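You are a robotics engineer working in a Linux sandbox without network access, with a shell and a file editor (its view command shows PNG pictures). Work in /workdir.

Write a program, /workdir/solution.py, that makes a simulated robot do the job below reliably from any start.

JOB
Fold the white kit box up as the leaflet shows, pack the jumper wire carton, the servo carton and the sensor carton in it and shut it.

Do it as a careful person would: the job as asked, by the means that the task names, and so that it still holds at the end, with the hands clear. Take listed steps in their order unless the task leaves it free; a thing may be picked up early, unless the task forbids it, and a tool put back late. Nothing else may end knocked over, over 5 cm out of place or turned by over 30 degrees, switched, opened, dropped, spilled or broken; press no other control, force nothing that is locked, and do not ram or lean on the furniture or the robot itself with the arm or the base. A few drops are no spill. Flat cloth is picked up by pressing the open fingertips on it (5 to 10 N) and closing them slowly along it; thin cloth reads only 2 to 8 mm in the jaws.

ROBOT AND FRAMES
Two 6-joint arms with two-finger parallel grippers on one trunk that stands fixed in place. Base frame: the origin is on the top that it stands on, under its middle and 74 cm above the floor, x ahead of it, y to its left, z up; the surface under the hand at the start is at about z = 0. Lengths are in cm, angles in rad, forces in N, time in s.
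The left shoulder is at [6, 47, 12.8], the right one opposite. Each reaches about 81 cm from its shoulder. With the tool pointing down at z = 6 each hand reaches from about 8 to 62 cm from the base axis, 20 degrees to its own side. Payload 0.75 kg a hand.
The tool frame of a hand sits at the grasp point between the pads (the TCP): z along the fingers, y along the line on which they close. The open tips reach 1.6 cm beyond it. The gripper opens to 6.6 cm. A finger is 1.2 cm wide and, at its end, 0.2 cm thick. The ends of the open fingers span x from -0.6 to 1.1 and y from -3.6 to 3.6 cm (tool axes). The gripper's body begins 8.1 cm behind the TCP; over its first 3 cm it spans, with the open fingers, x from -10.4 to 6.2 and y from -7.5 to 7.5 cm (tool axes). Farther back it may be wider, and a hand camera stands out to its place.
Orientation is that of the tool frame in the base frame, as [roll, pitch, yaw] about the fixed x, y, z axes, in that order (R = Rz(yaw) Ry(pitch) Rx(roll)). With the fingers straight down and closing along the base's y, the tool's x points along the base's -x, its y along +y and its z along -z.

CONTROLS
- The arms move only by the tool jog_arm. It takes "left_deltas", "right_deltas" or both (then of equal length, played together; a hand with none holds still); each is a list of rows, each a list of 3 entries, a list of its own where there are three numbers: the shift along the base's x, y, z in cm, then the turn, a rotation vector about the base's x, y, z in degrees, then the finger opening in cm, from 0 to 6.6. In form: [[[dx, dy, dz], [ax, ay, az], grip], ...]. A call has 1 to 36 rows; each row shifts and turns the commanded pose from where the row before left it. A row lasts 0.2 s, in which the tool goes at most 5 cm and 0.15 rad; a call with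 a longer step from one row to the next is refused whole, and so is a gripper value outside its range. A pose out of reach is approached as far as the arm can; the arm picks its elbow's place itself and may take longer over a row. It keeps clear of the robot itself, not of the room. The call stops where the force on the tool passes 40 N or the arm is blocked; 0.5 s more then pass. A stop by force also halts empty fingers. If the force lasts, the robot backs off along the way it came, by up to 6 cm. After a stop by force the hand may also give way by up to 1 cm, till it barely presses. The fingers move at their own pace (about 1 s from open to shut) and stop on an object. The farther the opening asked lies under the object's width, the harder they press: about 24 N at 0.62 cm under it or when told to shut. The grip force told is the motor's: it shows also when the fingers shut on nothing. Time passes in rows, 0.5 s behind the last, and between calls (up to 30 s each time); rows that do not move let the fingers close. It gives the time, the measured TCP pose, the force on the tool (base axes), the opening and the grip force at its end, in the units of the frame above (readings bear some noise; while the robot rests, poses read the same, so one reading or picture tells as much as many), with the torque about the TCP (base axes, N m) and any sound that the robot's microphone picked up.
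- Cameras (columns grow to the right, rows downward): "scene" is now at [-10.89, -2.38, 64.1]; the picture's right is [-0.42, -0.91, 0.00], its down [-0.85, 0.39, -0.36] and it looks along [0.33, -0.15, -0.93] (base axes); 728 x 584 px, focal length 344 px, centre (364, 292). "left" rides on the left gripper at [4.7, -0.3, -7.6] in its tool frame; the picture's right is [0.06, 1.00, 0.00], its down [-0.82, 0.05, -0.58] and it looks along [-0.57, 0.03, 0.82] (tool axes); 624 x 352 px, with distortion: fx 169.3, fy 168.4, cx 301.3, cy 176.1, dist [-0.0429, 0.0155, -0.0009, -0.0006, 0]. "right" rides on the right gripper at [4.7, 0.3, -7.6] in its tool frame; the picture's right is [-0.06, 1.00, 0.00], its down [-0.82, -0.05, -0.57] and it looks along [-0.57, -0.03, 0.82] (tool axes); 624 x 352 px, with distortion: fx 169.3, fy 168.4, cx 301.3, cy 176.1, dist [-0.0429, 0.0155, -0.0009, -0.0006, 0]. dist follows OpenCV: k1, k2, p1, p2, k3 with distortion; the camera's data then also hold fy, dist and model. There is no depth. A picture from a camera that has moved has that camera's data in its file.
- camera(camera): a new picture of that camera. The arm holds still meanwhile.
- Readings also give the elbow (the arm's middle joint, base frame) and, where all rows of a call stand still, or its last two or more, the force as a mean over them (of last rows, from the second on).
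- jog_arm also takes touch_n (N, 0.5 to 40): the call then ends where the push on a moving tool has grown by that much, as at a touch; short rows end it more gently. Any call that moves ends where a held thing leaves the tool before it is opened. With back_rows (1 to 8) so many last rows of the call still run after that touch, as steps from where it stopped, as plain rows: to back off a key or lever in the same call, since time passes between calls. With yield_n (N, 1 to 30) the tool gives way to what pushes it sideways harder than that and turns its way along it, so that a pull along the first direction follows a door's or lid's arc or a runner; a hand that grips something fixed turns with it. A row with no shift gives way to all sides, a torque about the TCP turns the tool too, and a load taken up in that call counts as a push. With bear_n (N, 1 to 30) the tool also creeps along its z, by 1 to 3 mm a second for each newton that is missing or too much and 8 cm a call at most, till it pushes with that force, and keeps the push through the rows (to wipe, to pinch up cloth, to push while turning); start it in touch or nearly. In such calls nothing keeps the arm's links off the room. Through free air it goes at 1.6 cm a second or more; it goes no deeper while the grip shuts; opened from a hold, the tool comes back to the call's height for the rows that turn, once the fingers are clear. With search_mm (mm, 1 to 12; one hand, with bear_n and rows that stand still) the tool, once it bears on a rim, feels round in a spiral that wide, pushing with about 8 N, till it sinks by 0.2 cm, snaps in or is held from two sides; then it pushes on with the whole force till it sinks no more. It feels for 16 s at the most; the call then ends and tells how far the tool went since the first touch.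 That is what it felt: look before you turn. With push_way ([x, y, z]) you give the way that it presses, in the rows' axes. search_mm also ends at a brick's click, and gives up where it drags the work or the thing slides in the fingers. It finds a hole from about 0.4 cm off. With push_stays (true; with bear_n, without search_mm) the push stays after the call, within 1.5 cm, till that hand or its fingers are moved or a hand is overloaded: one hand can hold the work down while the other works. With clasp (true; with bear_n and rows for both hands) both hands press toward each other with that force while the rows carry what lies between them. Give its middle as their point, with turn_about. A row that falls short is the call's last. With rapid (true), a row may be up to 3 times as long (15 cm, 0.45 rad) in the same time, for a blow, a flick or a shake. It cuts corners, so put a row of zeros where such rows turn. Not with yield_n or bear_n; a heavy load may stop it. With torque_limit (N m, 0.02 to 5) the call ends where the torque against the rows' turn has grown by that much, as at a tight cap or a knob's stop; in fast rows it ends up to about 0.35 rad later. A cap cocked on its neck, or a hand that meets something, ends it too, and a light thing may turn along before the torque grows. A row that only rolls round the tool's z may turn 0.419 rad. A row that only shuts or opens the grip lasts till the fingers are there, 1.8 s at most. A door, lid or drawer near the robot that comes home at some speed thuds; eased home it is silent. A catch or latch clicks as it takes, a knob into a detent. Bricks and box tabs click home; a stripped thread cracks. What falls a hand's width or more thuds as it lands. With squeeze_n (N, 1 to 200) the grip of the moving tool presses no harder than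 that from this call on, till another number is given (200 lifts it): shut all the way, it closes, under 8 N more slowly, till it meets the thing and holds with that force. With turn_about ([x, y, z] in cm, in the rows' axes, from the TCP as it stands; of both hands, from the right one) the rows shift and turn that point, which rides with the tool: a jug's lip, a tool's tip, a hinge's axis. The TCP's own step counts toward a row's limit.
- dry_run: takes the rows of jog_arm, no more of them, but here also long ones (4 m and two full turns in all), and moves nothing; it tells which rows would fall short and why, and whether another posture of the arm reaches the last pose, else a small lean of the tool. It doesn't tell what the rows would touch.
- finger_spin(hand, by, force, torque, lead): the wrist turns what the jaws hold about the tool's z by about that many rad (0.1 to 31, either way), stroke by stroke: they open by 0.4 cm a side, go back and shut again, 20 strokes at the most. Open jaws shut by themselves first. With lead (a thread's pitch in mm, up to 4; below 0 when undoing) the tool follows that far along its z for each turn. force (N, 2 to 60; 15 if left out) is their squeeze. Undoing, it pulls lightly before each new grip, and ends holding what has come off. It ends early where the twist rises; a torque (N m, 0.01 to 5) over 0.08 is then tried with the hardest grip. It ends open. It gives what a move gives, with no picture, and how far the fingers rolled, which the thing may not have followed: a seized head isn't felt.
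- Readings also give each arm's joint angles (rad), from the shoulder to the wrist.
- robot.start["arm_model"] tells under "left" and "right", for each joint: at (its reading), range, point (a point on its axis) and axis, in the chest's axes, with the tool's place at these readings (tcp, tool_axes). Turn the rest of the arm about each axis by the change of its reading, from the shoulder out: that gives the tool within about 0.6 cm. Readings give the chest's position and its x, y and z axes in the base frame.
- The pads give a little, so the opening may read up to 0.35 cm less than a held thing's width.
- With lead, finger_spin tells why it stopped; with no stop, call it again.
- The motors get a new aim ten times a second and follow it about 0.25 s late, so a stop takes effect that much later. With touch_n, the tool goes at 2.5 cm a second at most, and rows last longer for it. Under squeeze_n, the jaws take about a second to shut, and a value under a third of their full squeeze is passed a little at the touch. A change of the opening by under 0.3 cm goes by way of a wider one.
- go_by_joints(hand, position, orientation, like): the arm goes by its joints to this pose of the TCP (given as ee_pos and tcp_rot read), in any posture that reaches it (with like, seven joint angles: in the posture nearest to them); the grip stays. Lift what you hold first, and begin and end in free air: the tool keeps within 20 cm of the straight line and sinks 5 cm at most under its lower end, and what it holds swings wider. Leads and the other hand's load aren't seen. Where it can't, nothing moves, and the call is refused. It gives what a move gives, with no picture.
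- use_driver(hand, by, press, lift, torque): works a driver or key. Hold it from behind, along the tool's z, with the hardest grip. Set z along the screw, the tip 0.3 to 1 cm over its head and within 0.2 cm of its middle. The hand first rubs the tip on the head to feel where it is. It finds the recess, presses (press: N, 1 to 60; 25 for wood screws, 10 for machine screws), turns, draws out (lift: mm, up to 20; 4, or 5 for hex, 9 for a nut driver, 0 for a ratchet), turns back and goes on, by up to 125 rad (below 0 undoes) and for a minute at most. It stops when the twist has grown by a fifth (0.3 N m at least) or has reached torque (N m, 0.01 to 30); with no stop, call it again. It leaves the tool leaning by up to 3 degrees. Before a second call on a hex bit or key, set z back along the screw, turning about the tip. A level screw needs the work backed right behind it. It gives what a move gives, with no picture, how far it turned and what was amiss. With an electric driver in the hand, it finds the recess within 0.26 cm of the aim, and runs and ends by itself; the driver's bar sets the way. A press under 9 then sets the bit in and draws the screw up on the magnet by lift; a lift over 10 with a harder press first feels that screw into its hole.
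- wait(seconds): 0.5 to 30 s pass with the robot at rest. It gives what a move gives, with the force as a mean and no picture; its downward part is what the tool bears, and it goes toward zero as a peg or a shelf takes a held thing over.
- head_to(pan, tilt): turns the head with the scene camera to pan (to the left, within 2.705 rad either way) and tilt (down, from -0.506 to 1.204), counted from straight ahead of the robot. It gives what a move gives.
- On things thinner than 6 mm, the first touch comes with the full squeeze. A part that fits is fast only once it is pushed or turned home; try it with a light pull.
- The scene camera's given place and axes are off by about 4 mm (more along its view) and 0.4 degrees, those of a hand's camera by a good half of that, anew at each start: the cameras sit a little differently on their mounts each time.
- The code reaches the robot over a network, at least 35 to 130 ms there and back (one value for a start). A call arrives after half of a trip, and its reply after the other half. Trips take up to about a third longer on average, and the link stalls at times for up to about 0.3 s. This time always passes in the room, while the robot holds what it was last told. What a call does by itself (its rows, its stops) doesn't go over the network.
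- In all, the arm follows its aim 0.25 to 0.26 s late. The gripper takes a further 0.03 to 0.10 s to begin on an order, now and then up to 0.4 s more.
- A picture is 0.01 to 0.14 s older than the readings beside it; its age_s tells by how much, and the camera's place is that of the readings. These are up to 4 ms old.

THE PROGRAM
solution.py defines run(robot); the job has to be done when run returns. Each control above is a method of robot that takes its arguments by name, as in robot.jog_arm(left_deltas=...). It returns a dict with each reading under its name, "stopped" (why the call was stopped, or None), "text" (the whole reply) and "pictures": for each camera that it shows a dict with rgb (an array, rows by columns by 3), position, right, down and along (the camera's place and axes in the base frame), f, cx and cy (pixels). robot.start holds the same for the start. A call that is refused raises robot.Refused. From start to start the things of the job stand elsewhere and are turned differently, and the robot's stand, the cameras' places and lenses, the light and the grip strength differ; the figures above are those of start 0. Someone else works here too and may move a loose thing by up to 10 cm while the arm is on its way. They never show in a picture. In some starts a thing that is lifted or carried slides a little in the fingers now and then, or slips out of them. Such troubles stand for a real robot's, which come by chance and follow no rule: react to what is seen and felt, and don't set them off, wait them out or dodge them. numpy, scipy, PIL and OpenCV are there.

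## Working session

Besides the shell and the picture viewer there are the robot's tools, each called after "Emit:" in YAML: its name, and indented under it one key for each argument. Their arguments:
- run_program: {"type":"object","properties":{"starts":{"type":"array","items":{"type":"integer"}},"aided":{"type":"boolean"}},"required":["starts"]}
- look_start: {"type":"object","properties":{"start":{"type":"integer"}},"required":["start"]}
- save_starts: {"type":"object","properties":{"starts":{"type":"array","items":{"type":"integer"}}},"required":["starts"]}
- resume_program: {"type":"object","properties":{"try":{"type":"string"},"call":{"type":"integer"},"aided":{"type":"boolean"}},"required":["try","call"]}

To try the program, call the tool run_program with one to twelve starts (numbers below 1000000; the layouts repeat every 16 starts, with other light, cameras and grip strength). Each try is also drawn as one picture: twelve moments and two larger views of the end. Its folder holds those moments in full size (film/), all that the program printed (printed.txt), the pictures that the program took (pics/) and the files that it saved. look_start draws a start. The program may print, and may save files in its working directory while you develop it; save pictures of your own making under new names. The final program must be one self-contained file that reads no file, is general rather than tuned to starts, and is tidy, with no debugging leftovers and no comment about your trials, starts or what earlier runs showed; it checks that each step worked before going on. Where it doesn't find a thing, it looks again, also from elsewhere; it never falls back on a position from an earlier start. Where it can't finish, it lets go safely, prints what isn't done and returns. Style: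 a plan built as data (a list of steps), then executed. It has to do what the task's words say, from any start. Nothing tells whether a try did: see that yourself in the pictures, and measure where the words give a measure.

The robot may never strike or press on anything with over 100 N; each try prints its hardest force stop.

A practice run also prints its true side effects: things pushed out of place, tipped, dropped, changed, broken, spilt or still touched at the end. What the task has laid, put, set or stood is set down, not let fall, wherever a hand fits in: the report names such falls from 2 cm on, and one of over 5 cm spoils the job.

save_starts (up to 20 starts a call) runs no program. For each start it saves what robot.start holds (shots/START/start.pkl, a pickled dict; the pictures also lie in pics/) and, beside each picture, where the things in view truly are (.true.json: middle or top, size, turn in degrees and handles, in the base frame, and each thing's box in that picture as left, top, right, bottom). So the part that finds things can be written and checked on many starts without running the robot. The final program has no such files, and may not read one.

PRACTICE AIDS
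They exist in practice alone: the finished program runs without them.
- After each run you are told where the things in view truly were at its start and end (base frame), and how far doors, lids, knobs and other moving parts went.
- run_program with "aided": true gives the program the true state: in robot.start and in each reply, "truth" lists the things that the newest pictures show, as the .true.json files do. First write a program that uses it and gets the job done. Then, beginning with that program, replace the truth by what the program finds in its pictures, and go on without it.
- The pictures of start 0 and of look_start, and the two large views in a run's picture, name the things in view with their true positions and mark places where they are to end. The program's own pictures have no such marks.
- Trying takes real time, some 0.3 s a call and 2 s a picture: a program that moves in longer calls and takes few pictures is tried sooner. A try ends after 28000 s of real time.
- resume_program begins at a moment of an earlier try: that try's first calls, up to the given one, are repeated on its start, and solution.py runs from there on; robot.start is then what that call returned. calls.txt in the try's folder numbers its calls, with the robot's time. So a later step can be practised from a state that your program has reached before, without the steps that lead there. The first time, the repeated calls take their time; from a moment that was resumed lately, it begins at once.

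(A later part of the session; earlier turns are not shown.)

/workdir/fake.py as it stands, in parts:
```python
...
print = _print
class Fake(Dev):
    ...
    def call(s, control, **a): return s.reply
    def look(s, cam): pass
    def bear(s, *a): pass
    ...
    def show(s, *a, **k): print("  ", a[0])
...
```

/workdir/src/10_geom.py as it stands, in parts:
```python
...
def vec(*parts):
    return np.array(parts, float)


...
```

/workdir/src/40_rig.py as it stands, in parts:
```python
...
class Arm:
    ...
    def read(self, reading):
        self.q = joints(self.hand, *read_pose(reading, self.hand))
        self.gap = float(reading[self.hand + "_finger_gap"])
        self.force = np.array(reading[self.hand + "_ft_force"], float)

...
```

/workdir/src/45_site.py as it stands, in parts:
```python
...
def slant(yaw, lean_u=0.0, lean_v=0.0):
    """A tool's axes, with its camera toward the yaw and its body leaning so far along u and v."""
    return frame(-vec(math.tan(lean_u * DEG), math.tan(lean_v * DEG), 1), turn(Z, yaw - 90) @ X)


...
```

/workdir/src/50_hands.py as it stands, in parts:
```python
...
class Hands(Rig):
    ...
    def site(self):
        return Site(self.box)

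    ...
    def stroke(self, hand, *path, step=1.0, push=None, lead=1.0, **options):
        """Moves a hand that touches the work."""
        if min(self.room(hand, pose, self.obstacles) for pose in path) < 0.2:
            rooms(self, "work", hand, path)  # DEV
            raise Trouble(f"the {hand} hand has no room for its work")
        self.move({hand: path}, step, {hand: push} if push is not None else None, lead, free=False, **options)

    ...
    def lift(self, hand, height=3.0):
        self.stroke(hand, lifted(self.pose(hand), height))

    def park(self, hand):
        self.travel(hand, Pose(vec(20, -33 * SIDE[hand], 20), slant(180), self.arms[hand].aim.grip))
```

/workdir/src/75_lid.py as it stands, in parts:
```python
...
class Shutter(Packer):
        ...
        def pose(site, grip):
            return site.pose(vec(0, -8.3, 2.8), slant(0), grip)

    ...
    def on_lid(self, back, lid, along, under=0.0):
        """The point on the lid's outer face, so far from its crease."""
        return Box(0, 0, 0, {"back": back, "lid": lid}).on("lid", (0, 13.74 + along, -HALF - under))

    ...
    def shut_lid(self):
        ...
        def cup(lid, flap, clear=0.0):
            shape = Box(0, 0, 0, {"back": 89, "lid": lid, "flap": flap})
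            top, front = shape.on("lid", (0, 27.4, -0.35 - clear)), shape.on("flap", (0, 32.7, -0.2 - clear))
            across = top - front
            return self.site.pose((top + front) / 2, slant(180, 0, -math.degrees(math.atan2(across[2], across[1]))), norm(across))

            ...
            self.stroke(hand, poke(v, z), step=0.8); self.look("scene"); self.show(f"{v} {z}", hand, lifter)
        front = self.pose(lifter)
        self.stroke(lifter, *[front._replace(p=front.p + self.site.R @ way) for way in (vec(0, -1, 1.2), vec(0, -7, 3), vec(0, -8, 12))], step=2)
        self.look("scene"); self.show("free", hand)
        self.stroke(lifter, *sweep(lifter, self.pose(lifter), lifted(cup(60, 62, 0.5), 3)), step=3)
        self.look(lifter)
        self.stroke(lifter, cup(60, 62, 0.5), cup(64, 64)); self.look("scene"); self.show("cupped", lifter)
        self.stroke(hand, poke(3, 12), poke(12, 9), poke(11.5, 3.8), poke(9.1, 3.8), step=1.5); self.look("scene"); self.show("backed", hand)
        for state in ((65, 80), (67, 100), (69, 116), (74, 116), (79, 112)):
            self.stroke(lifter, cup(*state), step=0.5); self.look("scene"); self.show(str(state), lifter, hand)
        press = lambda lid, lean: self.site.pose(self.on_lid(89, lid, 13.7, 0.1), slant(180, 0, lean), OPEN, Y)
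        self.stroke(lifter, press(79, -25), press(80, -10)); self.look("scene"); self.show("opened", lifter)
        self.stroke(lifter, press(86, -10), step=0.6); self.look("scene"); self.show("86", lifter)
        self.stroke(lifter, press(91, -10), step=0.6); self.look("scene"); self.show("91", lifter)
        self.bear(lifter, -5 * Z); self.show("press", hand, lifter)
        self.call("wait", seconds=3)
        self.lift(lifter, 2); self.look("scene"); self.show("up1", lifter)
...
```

```bash
cd /workdir; cat src/40_rig.py src/45_site.py src/50_hands.py
```

```text
# ---------------------------------------------------------------- moving the arms

TIP = vec(0.3, 0, 1.63)  # the middle between the fingertips, in the tool's axes
OPEN = 6.6
STIFFNESS = vec(165, 250, 400, 45, 120, 20) * 100  # N cm for each rad


def tip_of(pose):
    return pose.p + pose.R @ TIP


def between(a, b, share):
    """The pose so far along the way on which the fingertips go straight."""
    R = rotmat(share * rotvec(b.R @ a.R.T)) @ a.R
    return Pose(tip_of(a) + share * (tip_of(b) - tip_of(a)) - R @ TIP, R, b.grip)


def trace(start, poses, step):
    """The path through the poses as one pose for each row."""
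    out = []
    for a, b in zip([start] + poses, poses):
        angle = norm(rotvec(b.R @ a.R.T))
        n = max(1, math.ceil(max(norm(tip_of(b) - tip_of(a)) / step, angle / min(0.11, 0.1 * step)) - 0.01))
        out += [between(a, b, (k + 1) / n) for k in range(n)]
    return out


class Arm:
    """One arm's command and readings. Its soft joints trail and sag; that is learned and given in advance."""

    def __init__(self, hand, reading):
        self.hand = hand
        self.read(reading)
        self.aim = Pose(*read_pose(reading, hand), min(OPEN, max(0.0, self.gap)))
        self.way, self.push, self.known = np.zeros(6), np.zeros(3), False
        # For each joint the trail and the sag for each 40 cm of lever, then the error of the command as kept here.
        self.servo = np.r_[vec(0.2, 0.85, 0.48, 0.2, 0.27, 0.24, 0, -1, -0.3, -0.8, -0.4, 0) * DEG, np.zeros(6)]
        self.P = np.diag(np.r_[vec(0.05, 0.25, 0.1, 0.05, 0.05, 0.05, 0, 0.2, 0.15, 0.3, 0.3, 0) * DEG, np.zeros(6)] ** 2)
        self.lost(0.6, 0.5)

    def read(self, reading):
        self.q = joints(self.hand, *read_pose(reading, self.hand))
        self.gap = float(reading[self.hand + "_finger_gap"])
        self.force = np.array(reading[self.hand + "_ft_force"], float)

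    def lost(self, cm, degrees):
        """Notes that the command is known only so well."""
        self.servo[12:], self.P[12:], self.P[:, 12:] = 0, 0, 0
        self.P[12:, 12:] = np.diag(([cm] * 3 + [degrees * DEG] * 3)) ** 2

    def stopped(self):
        """After a stop the command is where the tool was; unless it leans on something, it has sagged since."""
        links = chain(self.hand, self.q)
        sag = self.servo[6:12] * levers(links, links.p)[2] / 40
        sunk = np.sign(sag) * np.maximum(np.abs(sag) - self.servo[:6] / 2, 0) * (self.push[2] > -5)
        self.aim, self.known = Pose(*chain(self.hand, self.q - sunk)[:2], self.aim.grip), False

    def command(self, q, way, push):
        """The pose to ask for, so that joints which turn this way come to rest at q and the tips push so."""
        links = chain(self.hand, q)
        torque = push @ levers(links, tip_of(links))
        lead = self.servo[:6] * way - self.servo[6:12] * levers(links, links.p)[2] / 40 + torque / STIFFNESS
        return chain(self.hand, q + lead)

    def plan(self, path, errors, push, lead):
        """The commands for a path of true poses, a row each; an empty path lets the joints rest.
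        The push and the share of the trail that is given in advance may be lists, spread over the path."""
        if not path:
            if self.push.any() or not self.way.any():
                return [self.aim]
            self.way = np.zeros(6)
            return [Pose(*self.command(self.q, self.way, self.push)[:2], self.aim.grip)]
        self.begun, at, out, pushes, leads = self.q, self.q, [], np.reshape(push, (-1, 3)), np.ravel(lead)
        for k, pose in enumerate(path):
            q = joints(self.hand, pose.p, pose.R) - errors
            self.way = np.clip(self.way + (q - at) / (0.07 * DEG), -1, 1)
            force = pushes[k * len(pushes) // len(path)]
            force = force + (self.push - force) * max(0, 1 - (k + 1) / min(3, len(path)))
            out.append(Pose(*self.command(q, self.way * leads[k * len(leads) // len(path)], force)[:2], pose.grip))
            at = q
        self.push = force
        return out

    def row(self, pose):
        """The row toward this command, cut to what one row may do."""
        shift, spin = pose.p - self.aim.p, rotvec(pose.R @ self.aim.R.T)
        share = min(1, 4.9 / max(norm(shift), 1e-9), 0.148 / max(norm(spin), 1e-9))
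        self.aim = Pose(self.aim.p + share * shift, rotmat(share * spin) @ self.aim.R, pose.grip)
        return [(share * shift).tolist(), (share * spin / DEG).tolist(), float(pose.grip)]

    def learn(self):
        """Corrects trail, sag and command by where a free move came to rest."""
        links = chain(self.hand, self.q)
        lever = levers(links, links.p)
        H = np.c_[np.diag(-self.way), np.diag(lever[2] / 40), np.linalg.inv(np.vstack([lever, links.axes.T]))]
        miss = self.q - joints(self.hand, self.aim.p, self.aim.R) - H @ self.servo
        sure = (np.abs(self.way) > 0.99) & ((self.q - self.begun) * self.way > 0.3 * DEG)
        scatter = np.diag(np.r_[np.zeros(12), [0.11] * 3, [0.2 * DEG] * 3] ** 2)
        spread = H @ (self.P + scatter) @ H.T + np.diag((0.1 * DEG + np.where(sure, 0, self.servo[:6])) ** 2)
        surprise = miss @ np.linalg.solve(spread, miss)
        self.known &= surprise < 60
        if surprise < 25:
            gain = self.P @ H.T @ np.linalg.inv(spread)
            self.servo += gain @ miss
            self.P -= gain @ H @ self.P
            self.aim = Pose(self.aim.p + self.servo[12:15], rotmat(self.servo[15:]) @ self.aim.R, self.aim.grip)
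            self.servo[12:] = 0


class Rig:
    """The robot, moved in true poses and seen through what is believed."""

    load = None  # the carton in the fingers

    def __init__(self, robot):
        self.robot = robot
        self.arms = {hand: Arm(hand, robot.start) for hand in HANDS}
        self.belief = Belief(robot.start)
        self.reply = robot.start

    @property
    def box(self):
        return self.belief.box

    def call(self, control, **arguments):
        reply = getattr(self.robot, control)(**arguments)
        if "left_ee_pos" in reply:
            self.reply = reply
            for arm in self.arms.values():
                arm.read(reply)
        return reply

    def pose(self, hand):
        arm = self.arms[hand]
        return Pose(*chain(hand, arm.q + self.belief.errors(hand))[:2], arm.aim.grip)

    def move(self, paths, step=3.0, push=None, lead=1.0, free=True, **options):
        """Takes each hand through its poses, so many cm a row, with the tips pushing as told for that hand."""
        plans = {}
        for hand, arm in self.arms.items():
            path = trace(self.pose(hand), list(paths.get(hand, [])), step)
            if path and min(spare(hand, pose) for pose in path) < -0.03:
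                raise Trouble(f"the {hand} hand can't reach where it has to go")
            plans[hand] = arm.plan(path, self.belief.errors(hand), (push or {}).get(hand, np.zeros(3)), lead)
        count, first = max(map(len, plans.values())), 0
        while first < count:
            rows, last = {hand: [] for hand in HANDS}, min(count, first + 34)
            for k in range(first, first + 36):
                wanted = {hand: plan[min(k, last - 1, len(plan) - 1)] for hand, plan in plans.items()}
                if k >= last and all(norm(wanted[h].p - self.arms[h].aim.p) < 1e-3 for h in HANDS):
                    break
                for hand, arm in self.arms.items():
                    rows[hand].append(arm.row(wanted[hand]))
            moving = {hand + "_deltas": rows[hand] for hand in HANDS if hand in paths or np.any(rows[hand][0][0])}
            cut = self.jog(**moving, **options)
            first = min(first + cut - 1, count - 1) if cut else last
        for hand in paths:
            if free and not self.arms[hand].push.any():
                self.arms[hand].learn()

    def jog(self, **arguments):
        """Plays rows. If card that springs out of the fingers cuts them short, gives the number of that row."""
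        stopped = self.call("jog_arm", **arguments)["stopped"]
        if not stopped:
            return 0
        for arm in self.arms.values():
            arm.stopped()
        if "left the tool" in stopped and not self.load:
            return int(re.search(r"\d+", stopped).group())
        for arm in self.arms.values():
            arm.way, arm.push = np.zeros(6), np.zeros(3)
        raise Trouble(f"a move was stopped ({stopped})")

    def anchor(self, hand):
        """Sets the arm's command outright, in free air, so that it is known."""
        arm = self.arms[hand]
        p, R = arm.command(arm.q, np.zeros(6), np.zeros(3))[:2]
        self.call("go_by_joints", hand=hand, position=p.tolist(),
                  orientation=Rotation.from_matrix(R).as_euler("xyz").tolist())
        arm.aim, arm.way, arm.known = Pose(p, R, arm.aim.grip), np.zeros(6), True
        arm.lost(0.04, 0.05)

    def bear(self, hand, extra):
        """Lets a hand that rests on something push by so much more."""
        arm = self.arms[hand]
        links = chain(hand, arm.q)
        q = joints(hand, arm.aim.p, arm.aim.R) + extra @ levers(links, tip_of(links)) / STIFFNESS
        arm.push = arm.push + extra
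        self.jog(**{hand + "_deltas": [arm.row(Pose(*chain(hand, q)[:2], arm.aim.grip))]})

    def look(self, camera):
        picture = self.call("camera", camera=camera)["pictures"][camera]
        return self.belief.see(camera, picture, self.arms.get(camera))


# ---------------------------------------------------------------- poses at the box

class Site:
    """Axes at the box: u across it and away from the trunk, v toward the lid, z up from the table. Where the lid
    lies to the robot's right they are a mirror image, and the hands change roles."""

    def __init__(self, box):
        self.box, self.mirror = box, 1 if math.cos(box.yaw * DEG) > 0 else -1
        self.R = box.R * (self.mirror, 1, 1)
        self.front, self.back = HANDS[::-self.mirror]

    def name(self, part, s=0):
        return named(part, s * self.mirror) if s else part

    def fold(self, part, s=0):
        return self.box.folds[self.name(part, s)]

    def at(self, point):
        return self.box.centre + self.R @ point

    def own(self, point):
        return (point - self.box.centre) @ self.R

    def on(self, part, s, point):
        """Where a point of the flat blank is now, in these axes."""
        return self.own(self.box.on(self.name(part, s), vec(*point) * (self.mirror, 1, 1)))

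    def pose(self, point, axes, grip=0.0, finger=None):
        """The pose that has the middle of the fingertips at the point, or the tip of the finger on that side."""
        tips = point - (grip / 2 * np.sign(axes[:, 1] @ finger) * axes[:, 1] if finger is not None else 0)
        R = self.R @ axes * (1, self.mirror, 1)
        return Pose(self.at(tips) - R @ TIP, R, grip)


def slant(yaw, lean_u=0.0, lean_v=0.0):
    """A tool's axes, with its camera toward the yaw and its body leaning so far along u and v."""
    return frame(-vec(math.tan(lean_u * DEG), math.tan(lean_v * DEG), 1), turn(Z, yaw - 90) @ X)


def sole(axes):
    """How far the lowest corner of a fingertip lies under its middle."""
    return 0.52 * abs(axes[2, 0]) + 0.2 * abs(axes[2, 1])


def swing(hinge, out, degrees, radius, under=0.0):
    """The point of a panel that has swung up from the table about the hinge; under is taken from its middle plane."""
    c, s = math.cos(degrees * DEG), math.sin(degrees * DEG)
    return hinge + out * (radius * c + under * s) + Z * (radius * s - under * c)

# ---------------------------------------------------------------- the hands at work

def other(hand):
    return HANDS[hand == HANDS[0]]


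def lifted(pose, height, grip=None):
    return Pose(pose.p + height * Z, pose.R, pose.grip if grip is None else grip)


def sweep(hand, a, b):
    """Poses from a to b with the fingertips going straight and the wrist turning as its joints allow."""
    qa, qb = (joints(hand, pose.p, pose.R) for pose in (a, b))
    n = max(1, math.ceil(max(norm(tip_of(b) - tip_of(a)) / 4, np.abs(qb - qa)[3:].max() / 0.3)))
    axes = [chain(hand, qa + (qb - qa) * (k + 1) / n).R for k in range(n - 1)] + [b.R]
    return [Pose(tip - R @ TIP, R, b.grip) for tip, R in zip(np.linspace(tip_of(a), tip_of(b), n + 1)[1:], axes)]


class Hands(Rig):
    """The robot's hands, kept clear of each other and of what stands on the table."""

    obstacles = []

    @property
    def site(self):
        return Site(self.box)

    def room(self, hand, pose, things):
        """The least room round a hand at this pose; a joint near its end counts as want of room."""
        return min(between_hands({hand: pose, other(hand): self.pose(other(hand))}), off_trunk(hand, pose),
                   off_things(hand, pose, things), 1 + 20 * spare(hand, pose), 1.2 + gripper(pose).points[:, 2].min())

    def travel(self, hand, goal):
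        """Takes a free hand to a pose, by the shortest of several ways that leaves it room."""
        def room(pose):
            return min(self.room(hand, pose._replace(grip=grip), things) for grip in {now.grip, goal.grip})

        now, things = self.pose(hand), self.obstacles + panel_solids(self.box)
        need = min(2.0, room(now) - 0.3, room(goal) - 0.3)
        if self.room(hand, goal, self.obstacles) < 0.2:
            rooms(self, "goal", hand, [goal])  # DEV
            raise Trouble(f"the {hand} hand has no room where it has to go")
        ways = []
        for height in (0, 9, 13, 18, 26):
            for back in (0, 8, 16):
                vias = [pose._replace(p=pose.p + max(0, height - tip_of(pose)[2]) * Z) for pose in (now, goal)]
                vias[1:1] = [pose._replace(p=pose.p - back * SIDE[hand] * Y) for pose in vias if back]
                stops = [now] + vias + [goal]
                ways.append([pose for a, b in zip(stops, stops[1:]) if a is not b for pose in sweep(hand, a, b)])
        best = (-99, None)
        for way in sorted(ways, key=lambda way: len(trace(now, way, 4))):
            least = 99
            for pose in trace(now, way, 2):
                least = min(least, room(pose))
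                if least <= best[0]:
                    break
            else:
                best = (least, way)
                if least >= need:
                    break
        if best[0] < min(need, 0.6):
            raise Trouble(f"the {hand} hand has no free way")
        self.move({hand: best[1]}, step=4)
        if not self.arms[hand].known:
            self.anchor(hand)
            self.move({hand: [goal]})

    def stroke(self, hand, *path, step=1.0, push=None, lead=1.0, **options):
        """Moves a hand that touches the work."""
        if min(self.room(hand, pose, self.obstacles) for pose in path) < 0.2:
            rooms(self, "work", hand, path)  # DEV
            raise Trouble(f"the {hand} hand has no room for its work")
        self.move({hand: path}, step, {hand: push} if push is not None else None, lead, free=False, **options)

    def press(self, hand, pose, force):
        """Sets the fingertips down on the pose and leaves them pressing."""
        self.travel(hand, lifted(pose, 2))
        self.stroke(hand, pose, pose, pose, push=(8 - force) * Z)
        for _ in range(2):
            missing = force - self.arms[hand].force[2]
            if abs(missing) > 2.5:
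                self.bear(hand, -np.clip(missing, -10, 10) * Z)

    def lift(self, hand, height=3.0):
        self.stroke(hand, lifted(self.pose(hand), height))

    def park(self, hand):
        self.travel(hand, Pose(vec(20, -33 * SIDE[hand], 20), slant(180), self.arms[hand].aim.grip))
```

```bash
cd /workdir; cat runs/065_start13/out.txt | cut -c1-230; ls runs/065_start13 runs/065_start13/pics | head -60
```

```text
resumed 730.6 730.6
#264 749s pressed [-0.1   0.7  -0.18] -0.11 -0.03 -0.04 -0.06 (20.3,-6.0,-4.0,t0) W-=98.6  |l [-0.19 34.21 -0.02] F=[-2 25  9] g=6.6 |r [-0.25 18.3   0.45] F=[ 0 -4 17] g=0.0
#265 752s arc (20.3,-6.0,-4.0,t0) P=8.3  |l [-0.07 32.43  3.08] F=[  1   2 -10] g=6.6
#268 760s over 121.4 (20.3,-6.0,-4.0,t0) P=119.9  |l [-0.04 28.45  2.92] F=[-6 11  3] g=3.0
#270 763s off (20.3,-6.0,-4.0,t0) P=63.5 
#273 767s FLAP (20.3,-6.1,-3.0,t0)  
#277 778s held (20.3,-6.0,-4.0,t0) I=95.1 T=84.1  |r [-0.07 -7.63  6.  ] F=[ 0 -2 17] g=5.0
#280 783s pinched (20.3,-6.0,-4.0,t0) I=93.1 T=86.1  |l [ 0.03 31.02  2.2 ] F=[ 3 -1  7] g=0.2
#282 789s back (20.3,-6.0,-4.0,t0) I=90.7 T=88.5 L=13.2 P=61.1  |l [ 0.06 20.16 19.47] F=[-7 17 -6] g=0.2 |r [-0.06 -7.63  5.94] F=[-2 -3 16] g=5.0
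#286 800s let go (20.4,-6.0,-4.0,t0) L=-0.5 P=63.7  |l [-0.01 29.43 13.81] F=[ 0 -1 -8] g=3.0
#289 808s below (20.4,-6.0,-4.0,t0) B=16.7  |l [ 0.11 28.19  2.  ] F=[-7  5  3] g=0.0
#291 810s 23.5 7 (20.4,-6.0,-4.0,t0) B=31.1 L=5.8  |l [ 0.26 23.38  7.02] F=[ 0  3 -7] g=0.0 |r [-0.05 -7.58  5.91] F=[-2 -2 15] g=5.0
#293 813s 17.5 11 (20.4,-6.0,-4.0,t0) B=48.6 L=9.7  |l [ 0.12 17.49 10.99] F=[-5  8  0] g=0.0 |r [-0.06 -7.59  5.91] F=[-2 -2 16] g=5.0
#295 815s 13 13 (20.4,-6.0,-4.0,t0) B=67.6  |l [ 0.25 13.05 12.96] F=[-7 10 -2] g=0.0 |r [-0.05 -7.59  5.92] F=[-3 -1 17] g=5.0
#297 817s 9 14 (20.4,-6.0,-4.0,t0) B=83.8  |l [ 0.22  9.14 13.97] F=[-5 12 -1] g=0.0 |r [-0.05 -7.6   5.92] F=[-2 -2 16] g=5.0
#299 819s 5.8 13.6 (20.4,-6.0,-4.0,t0) I=89.5 B=90.5 L=18.8  |l [ 0.3   5.93 13.66] F=[-5 12  0] g=0.0 |r [-0.05 -7.61  5.91] F=[-1 -3 16] g=5.0
#301 821s 7.3 8.8 (20.5,-6.0,-4.0,t0) T=90.1 L=22.8  |l [0.26 7.09 9.23] F=[2 0 7] g=0.0 |r [-0.15 -7.62  5.91] F=[-2 -1 16] g=5.0
#303 823s 5 8.5 (20.5,-6.0,-4.0,t0) L=47.2  |l [0.33 5.06 8.5 ] F=[-5 15  2] g=0.0 |r [-0.15 -7.62  5.9 ] F=[-2 -1 16] g=5.0
#305 825s 2.5 9 (20.5,-6.0,-4.0,t0) I=88.2 L=58.1  |l [0.32 2.51 9.12] F=[-5 13  1] g=0.0 |r [-0.14 -7.62  5.9 ] F=[-2 -1 15] g=5.0
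#307 826s 1 9.7 (20.5,-6.0,-4.0,t0) L=59.5  |l [0.27 0.92 9.85] F=[-5 13  0] g=0.0 |r [-0.14 -7.62  5.9 ] F=[-2 -1 16] g=5.0
#309 829s free (20.5,-6.4,-4.0,t0) T=91.3 L=57.8  |l [0.25 1.23 9.95] F=[-3  4 -1] g=0.0
#313 836s cupped (20.5,-6.5,-4.0,t0) L=62.5 P=70.6  |r [-0.02 -5.59 11.35] F=[ 4 13  3] g=4.8
#315 840s backed (20.5,-6.5,-4.0,t0)   |l [0.15 9.02 3.96] F=[-6 11  2] g=0.0
#317 841s (65, 80) (20.5,-6.5,-4.0,t0) B=89.0 L=65.9 P=82.6  |r [ 0.03 -5.46 10.83] F=[ 4 12  3] g=4.4 |l [0.2  9.11 3.84] F=[-4  5 -2] g=0.0
#319 843s (67, 100) (20.5,-6.5,-4.0,t0) P=101.2  |r [ 0.06 -5.32 10.16] F=[5 9 2] g=3.8 |l [0.3  9.09 3.89] F=[-4  5 -1] g=0.0
#321 845s (69, 116) (20.5,-6.5,-4.0,t0) L=71.2 P=116.4  |r [ 0.06 -5.22  9.61] F=[4 7 1] g=3.3 |l [0.34 9.1  3.91] F=[-2  6 -1] g=0.0
#323 846s (74, 116) (20.5,-6.5,-4.0,t0) L=76.7  |r [ 0.13 -5.56  8.22] F=[ 3 -2  7] g=3.3 |l [0.37 9.1  3.92] F=[-1  5  0] g=0.0
#325 848s (79, 112) (20.4,-6.5,-5.0,t0) L=81.6 P=110.7  |r [ 0.29 -5.79  6.97] F=[-1  0  5] g=3.4 |l [0.34 9.09 3.94] F=[-2  4 -1] g=0.0
#327 850s opened (20.1,-8.8,-5.0,t0) B=86.2 L=79.3 P=89.4  |r [ 0.03 -5.35  7.6 ] F=[ -5 -10   1] g=6.6
#329 852s 86 (20.0,-10.1,-6.0,t0) B=90.5 L=74.7 P=94.6  |r [ 0.18 -5.76  7.53] F=[ 2 16 14] g=6.6
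   ! 854.6 ['stopped in row 6 (right hand): the force on the tool passed its limit at 40 N (the readings are from after the stop); the commanded pose is now the me']
.py", line 914, in stroke
    self.move({hand: path}, step, {hand: push} if push is not None else None, lead, free=False, **options)
  File "solution.py", line 1341, in move
    ok = super().move(*a, **k); s.mark(); return ok
  File "solution.py", line 752, in move
    cut = self.jog(**moving, **options)
  File "solution.py", line 769, in jog
    raise Trouble(f"a move was stopped ({stopped})")
<run_path>.Trouble: a move was stopped (stopped in row 6 (right hand): the force on the tool passed its limit at 40 N (the readings are from after the stop); the commanded pose is now the measured one)

runs/065_start13:
calls.txt
film
film.png
log.pkl
out.txt
pics
printed.txt
solution.py
state.pkl

runs/065_start13/pics:
304_left.json
304_left.png
320_scene.json
320_scene.png
322_right.json
322_right.png
326_left.json
326_left.png
329_scene.json
329_scene.png
333_scene.json
333_scene.png
335_left.json
335_left.png
338_scene.json
338_scene.png
340_scene.json
340_scene.png
342_scene.json
342_scene.png
344_scene.json
344_scene.png
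346_scene.json
346_scene.png
348_scene.json
348_scene.png
350_scene.json
350_scene.png
352_scene.json
352_scene.png
354_scene.json
354_scene.png
356_scene.json
356_scene.png
358_right.json
358_right.png
360_scene.json
360_scene.png
362_scene.json
362_scene.png
364_scene.json
364_scene.png
366_scene.json
366_scene.png
368_scene.json
368_scene.png
370_scene.json
370_scene.png
```

```bash
cd /workdir; tail -30 runs/065_start13/calls.txt | cut -c1-140; cat src/60_fold.py src/70_pack.py
```

```text
301 821.5 s camera
302 822.9 s jog_arm
303 823.0 s camera
304 824.6 s jog_arm
305 824.8 s camera
306 826.2 s jog_arm
307 826.3 s camera
308 829.2 s jog_arm
309 829.4 s camera
310 833.6 s jog_arm
311 833.7 s camera
312 835.5 s jog_arm
313 835.7 s camera
314 839.5 s jog_arm
315 839.7 s camera
316 841.2 s jog_arm
317 841.4 s camera
318 843.1 s jog_arm
319 843.3 s camera
320 844.8 s jog_arm
321 845.0 s camera
322 846.4 s jog_arm
323 846.6 s camera
324 847.9 s jog_arm
325 848.1 s camera
326 850.2 s jog_arm
327 850.4 s camera
328 852.4 s jog_arm
329 852.5 s camera
330 854.6 s jog_arm

# ---------------------------------------------------------------- folding

class Folder(Hands):
    """The moves that fold the box."""

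    def fingertip(self, hand, way=None):
        """Where the fingertips are at the box: their middle, or the tip of the finger on that side."""
        pose, site = self.pose(hand), self.site
        across = pose.R[:, 1] * (0 if way is None else np.sign(pose.R[:, 1] @ site.R @ way))
        return site.own(tip_of(pose) + self.arms[hand].gap / 2 * across)

    def hold(self, hand, spots, work, force=18):
        """Holds the card down with the fingertips on one of the spots, leaving the other hand room for its work."""
        site, things = self.site, self.obstacles + panel_solids(self.box)
        way, best = -1 if hand == site.front else 1, (-99, None)
        for (u, v), lean_v, lean_u, yaw in itertools.product(spots, (22, 33, 10), (0, -14, 14), (90, 60, 120, 20, 160)):
            axes = slant(yaw * way, lean_u, lean_v * way)
            pose = site.pose(vec(u, v, 2 * HALF + sole(axes)), axes)
            least = min(1 + 20 * spare(hand, pose), off_trunk(hand, pose), 1 + off_things(hand, pose, things))
            for busy in work:
                if least > best[0]:
                    least = min(least, between_hands({hand: pose, other(hand): busy}))
            best = max(best, (least, pose), key=lambda pair: pair[0])
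            if best[0] > 2.5:
                break
        print("   hold room %.1f" % best[0], site.own(tip_of(best[1])))  # DEV
        if best[0] < 0.8:
            raise Trouble("the card can't be held down")
        self.press(hand, best[1], force)

    def scoop(self, hand, edge, pushes, out, axes):
        """Lifts a flat panel so that it stays ajar: a fingertip on the table presses against its edge, till the card
        gives way a little, and takes it along the given places of the edge, pushing as told at each."""
        def pose(point):
            return self.site.pose(point + (sole(axes) - HALF) * Z, axes, OPEN, out)

        start = pose(edge[0] + 0.55 * out)
        self.travel(hand, lifted(start, 2))
        self.look(hand)
        self.stroke(hand, *[pose(edge[0] + 0.55 * out)] * 2, step=0.7, push=-3 * Z)
        self.belief.touch(self.arms[hand], self.pose(hand).R.T @ (self.site.at(self.fingertip(hand, out)) - self.pose(hand).p), sole(axes) - 0.05)
        self.trail = [self.fingertip(hand, out) - edge[0]]
        way = self.site.R @ out
        self.stroke(hand, *[pose(edge[0] - 0.1 * out)] * 3, push=-8 * way - 1.5 * Z)
        for _ in range(4):
            depth = (self.fingertip(hand, out) - edge[0]) @ out
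            self.trail.append(round(depth, 2))
            if depth < -0.2 or max(norm(arm.force) for arm in self.arms.values()) > 27:
                break
            self.bear(hand, -3.5 * way)
        depth = (self.fingertip(hand, out) - edge[0]) @ out
        self.show("pressed " + " ".join(map(str, self.trail)), hand, other(hand), finger=out)
        self.stroke(hand, *[pose(point + depth * out) for point in edge[1:]], push=pushes @ self.site.R.T, step=1.2)
        self.show("arc", hand, finger=out)
        self.stroke(hand, pose(edge[-1] + 1.3 * unit(edge[-1] - edge[0] + 6 * out)), step=0.7)

    def bend(self, hand, name, hinge, out, width, axes, top, seconds):
        """Raises a flat panel, reaches under it and holds it bent over."""
        def pose(degrees, radius):
            return self.site.pose(swing(hinge, out, degrees, radius, 0.1), axes(26), 3.0, out)

        def reached():
            tip = self.fingertip(hand, out) - hinge
            return math.degrees(math.atan2(tip[2], tip @ out)) + 1.6

        angles = [2, 5, 10, 17, 25, 33, 41, 49]
        for _ in range(6):
            self.scoop(hand, [swing(hinge, out, a, width) for a in [0] + angles],
                       np.array([(8 - 0.07 * a) * (hinge - swing(hinge, out, 0.5 * a, 1)) for a in angles]), out, axes(7))
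            self.stroke(hand, pose(40, width + 1.5), pose(20, width + 1.2), pose(4, width + 1), step=1.5)
            self.stroke(hand, *[pose(a, width - 0.9) for a in np.linspace(4, top, 20)])
            self.show("over %.1f" % reached(), hand, finger=out)
            if self.box.folds[name] > 60:
                break
            self.lift(hand)
        else:
            raise Trouble(f"the edge of the {name} can't be caught")
        for _ in range(4):
            if reached() > top - 1.5 or max(norm(arm.force) for arm in self.arms.values()) > 31:
                break
            self.bear(hand, 3.5 * self.site.R @ (swing(hinge, out, top + 90, 1) - hinge))
            self.show("bear %.1f" % reached(), hand, finger=out)
        self.call("wait", seconds=seconds)
        back = 0.45 * top
        self.stroke(hand, *[pose(a, width - 0.9) for a in np.linspace(top - 10, back, 6)], pose(back, width + 1.5), step=2)
        self.show("off")

    def fold_side(self, s, top=152):
        site = self.site
        axes = slant(-90, -10 * s, -32)
        self.press(site.front, site.pose(vec(-5.8 * s, 0, 2 * HALF + sole(axes)), axes), 18)
        hinge = vec(9.15 * s, self.fingertip(site.front)[1], HALF)
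        self.bend(site.back, site.name("side", s), hinge, s * X, 5.11, lambda lean: slant(90, s * lean, 0.6 * (lean - 7)), top, 30)
        self.park(site.back)
        self.lift(site.front, 5)

    def fold_ear(self, hand, s, end, top, seconds):
        """Pinches an ear and turns it about its crease."""
        side, ear = named("side", s), named("back ear" if end > 0 else "front ear", s)

        def pose(degrees, grip):
            shape = Box(0, 0, 0, {side: 89, ear: degrees})
            axes = shape.frames[ear][0] @ frame(-s * X, -s * end * Z)
            return self.site.pose(shape.on(ear, (12.1 * s, 12.4 * end, 0)), axes, grip)

        start = self.site.fold("back ear" if end > 0 else "front ear", s)
        spots = [(-3 * s, -6), (0, -6)] if end > 0 else [(0, 4), (0, 6)]
        self.hold(other(hand), spots, [pose(a, 2.6) for a in np.linspace(start, top, 8)])
        self.travel(hand, lifted(pose(start, 3.4), 4))
        self.look(hand)
        self.stroke(hand, pose(start, 3.4), *[pose(start, 0)] * 5); self.show("pinched", hand)
        self.stroke(hand, *[pose(a, 0) for a in np.linspace(start + 10, top, 18)], step=1.2)
        self.look(hand); self.show("top", hand)
        self.call("wait", seconds=seconds)
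        self.stroke(hand, *[pose(a, 0) for a in np.linspace(top - 10, 90, 6)], *[pose(90, 2.6)] * 3, lifted(pose(90, 2.6), 4), step=1.2)
        self.look(hand); self.show("off")

    def shift(self, hand, s, v, x, y, yaw):
        """Takes the box by a standing side to another place on the table."""
        def pose(site, grip):
            shape = Box(0, 0, 0, {named("side", s): 90})
            axes = shape.frames[named("side", s)][0] @ frame(-s * X, -s * end * Z)
            return site.pose(shape.on(named("side", s), (12.1 * s, v, 0)), axes, grip)

        end, goal = -1 if hand == self.site.front else 1, Site(Box(x, y, yaw))
        self.travel(hand, lifted(pose(self.site, 2.6), 4))
        self.look(hand)
        self.stroke(hand, pose(self.site, 2.6), *[pose(self.site, 0)] * 4)
        self.stroke(hand, pose(goal, 0), *[pose(goal, 2.6)] * 3, lifted(pose(goal, 2.6), 4))

    def on_front(self, wall, top, inner, along, under=0.2):
        """The point on the inner wall's outer face, so far from its crease."""
        return Box(0, 0, 0, {"front": wall, "top": top, "inner": inner}).on("inner", (self.middle, -14.45 - along, -under))

    def raise_front(self):
        """The finger lets the wall lift early, so that the crease under the top strip gives way before the other."""
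        def pose(point, lean=24, grip=3.0):
            return self.site.pose(point, slant(0, 0, -lean), grip, -Y)

        hand, self.middle = self.site.front, 0
        self.hold(self.site.back, [(0, 4)], [pose(vec(0, -8.9, 2.5), 0, 1), pose(self.on_front(92, 75, 20, 3.9))])
        self.middle = self.fingertip(self.site.back)[0]
        lift = [(0, 0, 0), (0, 1, 1), (0, 2.5, 2.5), (0, 5, 5), (1, 9, 9), (4, 13, 13), (9, 20, 14), (15, 32, 14), (22, 48, 14), (28, 62, 14)]
        edge = [self.on_front(*state, 4.95, 0) for state in lift]
        states = [(0, 5, 2), (8, 14, 4), (20, 22, 8), (41, 34, 12), (60, 48, 14), (76, 62, 14), (86, 72, 14)]
        for _ in range(3):
            self.scoop(hand, edge, np.outer([8, 8, 8, 7, 5, 4, 4, 4, 4], Y), -Y, slant(0, 0, -7))
            self.stroke(hand, *[pose(vec(self.middle, v, z)) for v, z in ((-17, 9.5), (-20.5, 5.5), (-20.6, 0.7))], step=2)
            self.show("ajar")
            self.stroke(hand, *[pose(self.on_front(*state, 3.8)) for state in states]); self.show("over", hand, finger=-Y)
            if self.box.folds["front"] > 40:
                break
            self.lift(hand)
        self.call("wait", seconds=3)
        self.stroke(hand, *[pose(self.on_front(*state, 3.8)) for state in states[:1:-1]], step=1.5)
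        self.lift(hand, 4)
        self.show("off")

    def roll_front(self):
        """One finger backs the front wall while the other turns the inner wall in; a pinch then sends the tabs home."""
        def pose(wall, top, inner, along, lean):
            shape = Box(0, 0, 0, {"front": wall, "top": top, "inner": inner})
            tip = shape.on("inner", (self.middle, -14.45 - along, -0.2))
            gap = np.clip((tip[1] + 9.3) / math.cos(lean * DEG), 1.2, 5) if wall > 80 else 4.4
            return self.site.pose(tip, slant(0, 0, -lean), gap, Y)

        hand, folds = self.site.front, self.box.folds
        wall, top, inner = (folds[name] for name in ("front", "top", "inner"))
        self.travel(hand, pose(wall - 16, top - 10, inner, 4, 25))
        for state in ((wall, top, inner, 4, 25), (70, 55, 12, 4, 25), (86, 80, 15, 3.8, 25), (86, 95, 25, 3.5, 25), (86, 95, 48, 3.2, 17), (86, 92, 62, 3.2, 6)):
            self.stroke(hand, pose(*state), step=0.6); self.show(str(np.round(state)), hand, finger=Y)
        self.lift(self.site.back); self.park(self.site.back)
        low = lambda grip, z=1.4, lean=0: self.site.pose(vec(self.middle, -9.0 + max(grip, 1.4) / 2, z), slant(0, 0, lean), grip)
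        self.stroke(hand, *[low(4.2, 2.8)] * 3, *[low(4.2, lean=5)] * 2); self.show("low", hand)
        self.stroke(hand, *[low(g, lean=5) for g in (3.4, 2.6, 1.8, 1.0, 0, 0)]); self.show("shut", hand)
        for lean in (-4, -12, -3, 7, -12, 7):
            self.stroke(hand, *[low(0, lean=lean)] * 2); self.show(f"rock {lean}", hand)
            if self.box.folds["top"] > 85 and self.box.folds["inner"] > 85: break
        self.stroke(hand, *[low(3.0)] * 4); self.show("open")
        self.lift(hand, 6)

# ---------------------------------------------------------------- packing

PLACES = {"jumper wire carton": (-3.3, 1.2), "servo carton": (3.2, 4.5), "sensor carton": (3.2, -2.0)}
CARRY = 8.0  # how high a carton is lifted


def grasp(lying, flip, lean, grip):
    """The pose that has the fingers on a carton's long sides."""
    axes = turn(Z, lying.yaw + flip) @ slant(0, lean)
    return Pose(lying.p + 0.7 * Z - axes @ TIP, axes, grip)


def carton_solid(name, lying):
    size = CARTONS[name].size
    return solid(lying.p, turn(Z, lying.yaw), [[-size / 2 * (1, 1, 0), size / 2 * (1, 1, 2)]])


class Packer(Folder):
    """The moves that bring the cartons into the box."""

    def place_of(self, name):
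        return Lying(self.site.at(vec(*PLACES[name], 2 * HALF)), self.box.yaw + 90)

    def ways_to_carry(self, name, source, goal):
        """Hand, grasp and turn for taking a carton from one place to another, with the room that they leave."""
        width, things = CARTONS[name].size[1], self.obstacles + panel_solids(self.box)
        for lean, hand, flip, end in itertools.product((0, 15, -15, 28, -28), HANDS, (0, 180), (0, 180)):
            poses = [grasp(source, flip, lean, OPEN), grasp(goal, end, lean, width + 1)]
            poses += [lifted(pose, CARRY) for pose in poses]
            room = min(min(1 + 10 * spare(hand, pose), off_trunk(hand, pose)) for pose in poses)
            if room > 0.5:
                yield min(room, 3, *(1.5 + off_things(hand, pose, things) for pose in poses)) - abs(lean) / 40, hand, flip, end, lean

    def spot(self, camera, name, base=0.0):
        return find_carton(self.look(camera).view, name, base)

    def pack(self, name):
        width = CARTONS[name].size[1]
        lying = self.spot("scene", name)
        room, hand, flip, end, lean = max(self.ways_to_carry(name, lying, self.place_of(name)))
        print("  way", room, hand, flip, end, lean, lying)  # DEV
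        self.travel(hand, lifted(grasp(lying, flip, lean, OPEN), 6))
        near = self.spot(hand, name)
        print("  near", near, self.things[name]["centre"], self.things[name]["yaw"])  # DEV
        lying = near._replace(yaw=lying.yaw + (near.yaw - lying.yaw + 90) % 180 - 90)
        self.stroke(hand, *[lifted(grasp(lying, flip, lean, OPEN), z) for z in (3, 0)], *[grasp(lying, flip, lean, 0)] * 4, step=1.5)
        self.show("gripped", hand)
        self.load = name
        self.stroke(hand, lifted(grasp(lying, flip, lean, 0), CARRY), step=2)
        self.travel(hand, lifted(grasp(self.place_of(name), end, lean, 0), CARRY))
        self.look(hand); self.show("above", hand)
        goal = self.place_of(name)
        self.stroke(hand, *[lifted(grasp(goal, end, lean, 0), z) for z in (5, 0, 0)], step=1.5, push=-2 * Z)
        self.show("down", hand)
        self.load = None
        self.stroke(hand, *[grasp(goal, end, lean, width + 1)] * 3, lifted(grasp(goal, end, lean, width + 1), CARRY), step=2)
        there = self.spot(hand, name, 2 * HALF)
        print("  there", there and self.site.own(there.p), self.site.own(vec(*self.things[name]["centre"])), self.things[name]["yaw"])  # DEV
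        self.park(hand)
```

View /workdir/runs/065_start13/pics/366_scene.png

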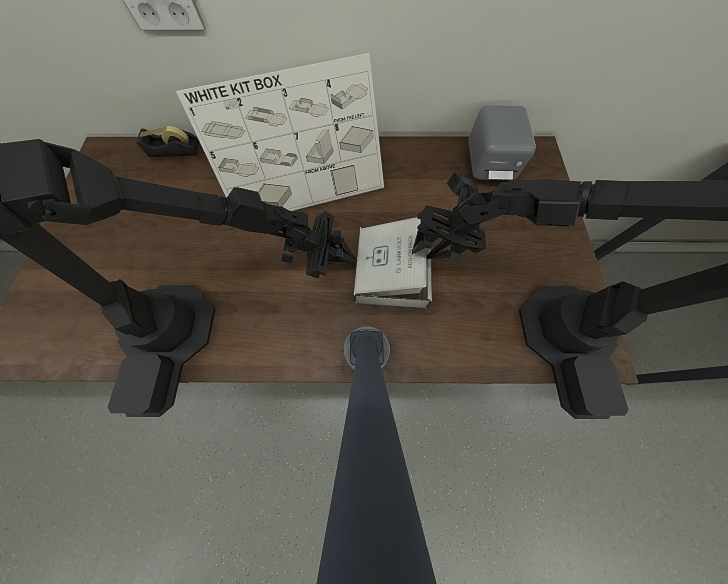

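```bash
cd /workdir
python3 - <<'E'
import re
s=open('src/75_lid.py').read()
i=s.index("        for state in ((65, 80)")
s=s[:i]+'''        for state in ((65, 80), (67, 100), (69, 116), (74, 116)):
            self.stroke(lifter, cup(*state), step=0.5); self.look("scene"); self.show(str(state), lifter, hand)
        self.press_lid()

    def press_lid(self):
        hand, lifter = self.site.back, self.site.front
        poke = lambda v, z: self.site.pose(vec(0, v, z), slant(-90, 0, 45))
        press = lambda lid, lean, grip=3.4: self.site.pose(self.on_lid(89, lid, 13.66, 0.2), slant(180, 0, lean), grip, Y)
        self.stroke(lifter, press(76, -42), step=0.6); self.look("scene"); self.show("76", lifter)
        self.stroke(lifter, press(78, -25), press(80, -8), step=0.6); self.look("scene"); self.show("rolled", lifter)
        self.stroke(lifter, press(85, 5), step=0.6); self.look("scene"); self.show("85", lifter)
        self.stroke(lifter, press(90, 8), step=0.6); self.look("scene"); self.show("90", lifter)
        self.bear(lifter, -5 * Z); self.look("scene"); self.show("press", hand, lifter)
        self.call("wait", seconds=10); self.look("scene"); print(self.true)
        self.lift(lifter, 1); self.look("scene"); self.show("up1", lifter)
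        self.lift(lifter, 2); self.look("scene"); self.show("up2", lifter)
        self.lift(lifter, 6); self.look("scene"); self.show("up", lifter)
        self.stroke(hand, poke(13, 5)); self.look("scene"); self.show("unbacked")
        self.park(hand); self.park(lifter)
        for _ in range(2):
            self.call("wait", seconds=15); self.look("scene"); print(self.true)
'''
open('src/75_lid.py','w').write(s)
E
cat > exp/e23.py <<'E'
def experiment(A):
    A.press_lid()
E
cp runs/065_start13/state.pkl state.pkl; ./mk e23; python3 fake.py e23 065_start13 846.6 2>&1 | tail -15 | cut -c1-200; cp runs/065_start13/state.pkl state.pkl; ./mk e23
```

```text
   76
   rolled
   85
   90
   press
{'x': 20.5, 'y': -6.5, 'yaw': -4.0, 'right side': 90.1, 'right front ear': 90.3, 'inner': 87.9, 'right back ear': 90.0, 'front': 90.4, 'top': 91.3, 'back': 89.4, 'right wing': 102.7, 'left side': 90.0
   up1
   up2
   up
   unbacked
{'x': 20.5, 'y': -6.5, 'yaw': -4.0, 'right side': 90.1, 'right front ear': 90.3, 'inner': 87.9, 'right back ear': 90.0, 'front': 90.4, 'top': 91.3, 'back': 89.4, 'right wing': 102.7, 'left side': 90.0
{'x': 20.5, 'y': -6.5, 'yaw': -4.0, 'right side': 90.1, 'right front ear': 90.3, 'inner': 87.9, 'right back ear': 90.0, 'front': 90.4, 'top': 91.3, 'back': 89.4, 'right wing': 102.7, 'left side': 90.0
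ok 0.3 s
```

Emit:
resume_program:
  try: "065_start13"
  call: 323
  aided: true

```text
start 13: the program ran to its end; ended at 912 s after 26 calls; force stops 0; side effects: none; picture: runs/066_start13/film.png
truly, at the start (base frame, cm): white kit box middle [18.2, 14.4, 0.2], turned -1.0 degrees; jumper wire carton middle [11.3, -16.4, 0.9], turned -61.0 degrees; white kit box inside top [18.2, 14.6, 0.3], turned -1.0 degrees; servo carton middle [1.3, -18.0, 1.0], turned -139.0 degrees; sensor carton middle [31.7, -15.8, 1.0], turned 161.0 degrees; box leaflet middle [48.7, 17.8, 13.3], turned -70.0 degrees; white kit box right side middle [29.9, 14.3, 0.2], turned to 0.0 degrees (shut 90.0, open 0.0); white kit box right front ear middle [29.8, 3.0, 0.2], turned to -0.0 degrees (shut 90.0, open 0.0); white kit box inner wall middle [18.0, -2.5, 0.2], turned to -0.0 degrees (shut 90.0, open 0.0); white kit box right back ear middle [30.1, 25.5, 0.2], turned to 0.0 degrees (shut 90.0, open 0.0); white kit box front wall middle [18.1, 3.2, 0.2], turned to -0.0 degrees (shut 90.0, open 0.0); white kit box wall top middle [18.0, 0.3, 0.2], turned to -0.0 degrees (shut 90.0, open 0.0); white kit box back wall middle [18.4, 25.7, 0.2], turned to -0.0 degrees (shut 90.0, open 0.0); label printer power button middle [48.1, -40.2, 8.3], slid to -0.0 (shut 0.0, open 0.2); white kit box right lid wing middle [29.2, 36.6, 0.2], turned to 0.0 degrees (shut 90.0, open 0.0); white kit box left side middle [6.5, 14.6, 0.2], turned to 0.0 degrees (shut 90.0, open 0.0)
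truly, at the end (base frame, cm): white kit box middle [20.4, -6.7, 0.2], turned -5.0 degrees; jumper wire carton middle [16.8, -5.0, 1.2], turned 85.0 degrees; white kit box inside top [20.4, -6.6, 0.3], turned -5.0 degrees; servo carton middle [23.4, -2.5, 1.3], turned 85.0 degrees; sensor carton middle [22.9, -9.6, 1.3], turned 86.0 degrees; white kit box wall top middle [19.7, -15.1, 5.2], turned to 91.3 degrees (shut 90.0, open 0.0); white kit box front wall middle [19.7, -15.4, 2.7], turned to 89.4 degrees (shut 90.0, open 0.0); white kit box inner wall middle [19.8, -14.7, 2.7], turned to 87.9 degrees (shut 90.0, open 0.0); white kit box lid flap middle [19.8, -14.2, 3.2], turned to 87.4 degrees (shut 90.0, open 0.0); white kit box left front ear middle [13.5, -14.5, 2.7], turned to 89.6 degrees (shut 90.0, open 0.0); white kit box lid middle [20.5, -6.0, 5.3], turned to 92.3 degrees (shut 90.0, open 0.0); label printer power button middle [48.1, -40.2, 8.3], slid to -0.0 (shut 0.0, open 0.2); white kit box right lid wing middle [28.7, -7.0, 3.3], turned to 102.7 degrees (shut 90.0, open 0.0); white kit box right side middle [29.5, -7.5, 2.7], turned to 90.1 degrees (shut 90.0, open 0.0); white kit box left lid wing middle [12.1, -5.7, 3.3], turned to 98.3 degrees (shut 90.0, open 0.0); white kit box left side middle [11.3, -6.0, 2.7], turned to 90.0 degrees (shut 90.0, open 0.0)
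truly, parts that move: white kit box right side turns from 90 (shut) to 0 (open) degrees: 0 at the start, 0 to 90.1 on the way, 90.1 at the end; white kit box right front ear turns from 90 (shut) to 0 (open) degrees: -0 at the start, -0 to -0 on the way, -0 at the end; white kit box inner wall turns from 90 (shut) to 0 (open) degrees: -0 at the start, -0 to 98.8 on the way, 87.9 at the end; white kit box right back ear turns from 90 (shut) to 0 (open) degrees: 0 at the start, 0 to 90.1 on the way, 89.5 at the end; white kit box front wall turns from 90 (shut) to 0 (open) degrees: -0 at the start, -0 to 90.5 on the way, 89.4 at the end; white kit box wall top turns from 90 (shut) to 0 (open) degrees: -0 at the start, -0 to 91.3 on the way, 91.3 at the end; white kit box back wall turns from 90 (shut) to 0 (open) degrees: -0 at the start, -0.1 to 90.5 on the way, 87.5 at the end; label printer power button slides from 0 (shut) to 2 (open) mm: -0 at the start, -0 to -0 on the way, -0 at the end
```

```bash
cd /workdir; ./last
```

```text
== /workdir/runs/066_start13
resumed 846.4 846.6
#325 848s 76 (20.5,-6.5,-4.0,t0) L=78.3 P=112.6  |r [ 0.11 -5.66  7.77] F=[ 3 -3  6] g=3.5
#327 851s rolled (20.4,-6.6,-5.0,t0) L=79.6 P=94.6  |r [ 0.13 -6.07  7.89] F=[ -4 -12  -2] g=3.4
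#329 853s 85 (20.4,-6.7,-5.0,t0) L=85.0 P=92.8  |r [-0.01 -6.41  7.11] F=[ -3 -12  -2] g=3.4
#331 854s 90 (20.4,-6.7,-5.0,t0) L=90.3 P=89.4  |r [-0.04 -6.53  5.98] F=[ -3 -13  -2] g=3.4
#333 855s press (20.4,-6.7,-5.0,t0)   |l [0.37 9.17 4.04] F=[ 0  2 -1] g=0.0 |r [-0.01 -6.57  5.8 ] F=[-1 -6  2] g=3.4
{'x': 20.4, 'y': -6.7, 'yaw': -5.0, 'right side': 90.1, 'right front ear': 90.3, 'inner': 87.9, 'right back ear': 89.5, 'front': 89.4, 'top': 91.3, 'back': 88.5, 'right wing': 102.7, 'left side': 90.0, 'lid': 91.3, 'left wing': 98
#337 867s up1 (20.4,-6.7,-5.0,t0)   |r [-0.03 -6.51  6.46] F=[ 0 -2 -8] g=3.4
#339 868s up2 (20.4,-6.7,-5.0,t0)   |r [-0.11 -6.52  8.13] F=[-1 -2 -9] g=3.4
#341 871s up (20.4,-6.7,-5.0,t0)   |r [-0.24 -6.64 13.72] F=[ 0 -1 -9] g=3.4
#343 872s unbacked (20.4,-6.7,-5.0,t0) B=87.5 L=92.3 P=87.4 
{'x': 20.4, 'y': -6.7, 'yaw': -5.0, 'right side': 90.1, 'right front ear': 90.3, 'inner': 87.9, 'right back ear': 89.5, 'front': 89.4, 'top': 91.3, 'back': 87.5, 'right wing': 102.7, 'left side': 90.0, 'lid': 92.3, 'left wing': 98
{'x': 20.4, 'y': -6.7, 'yaw': -5.0, 'right side': 90.1, 'right front ear': 90.3, 'inner': 87.9, 'right back ear': 89.5, 'front': 89.4, 'top': 91.3, 'back': 87.5, 'right wing': 102.7, 'left side': 90.0, 'lid': 92.3, 'left wing': 98
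```

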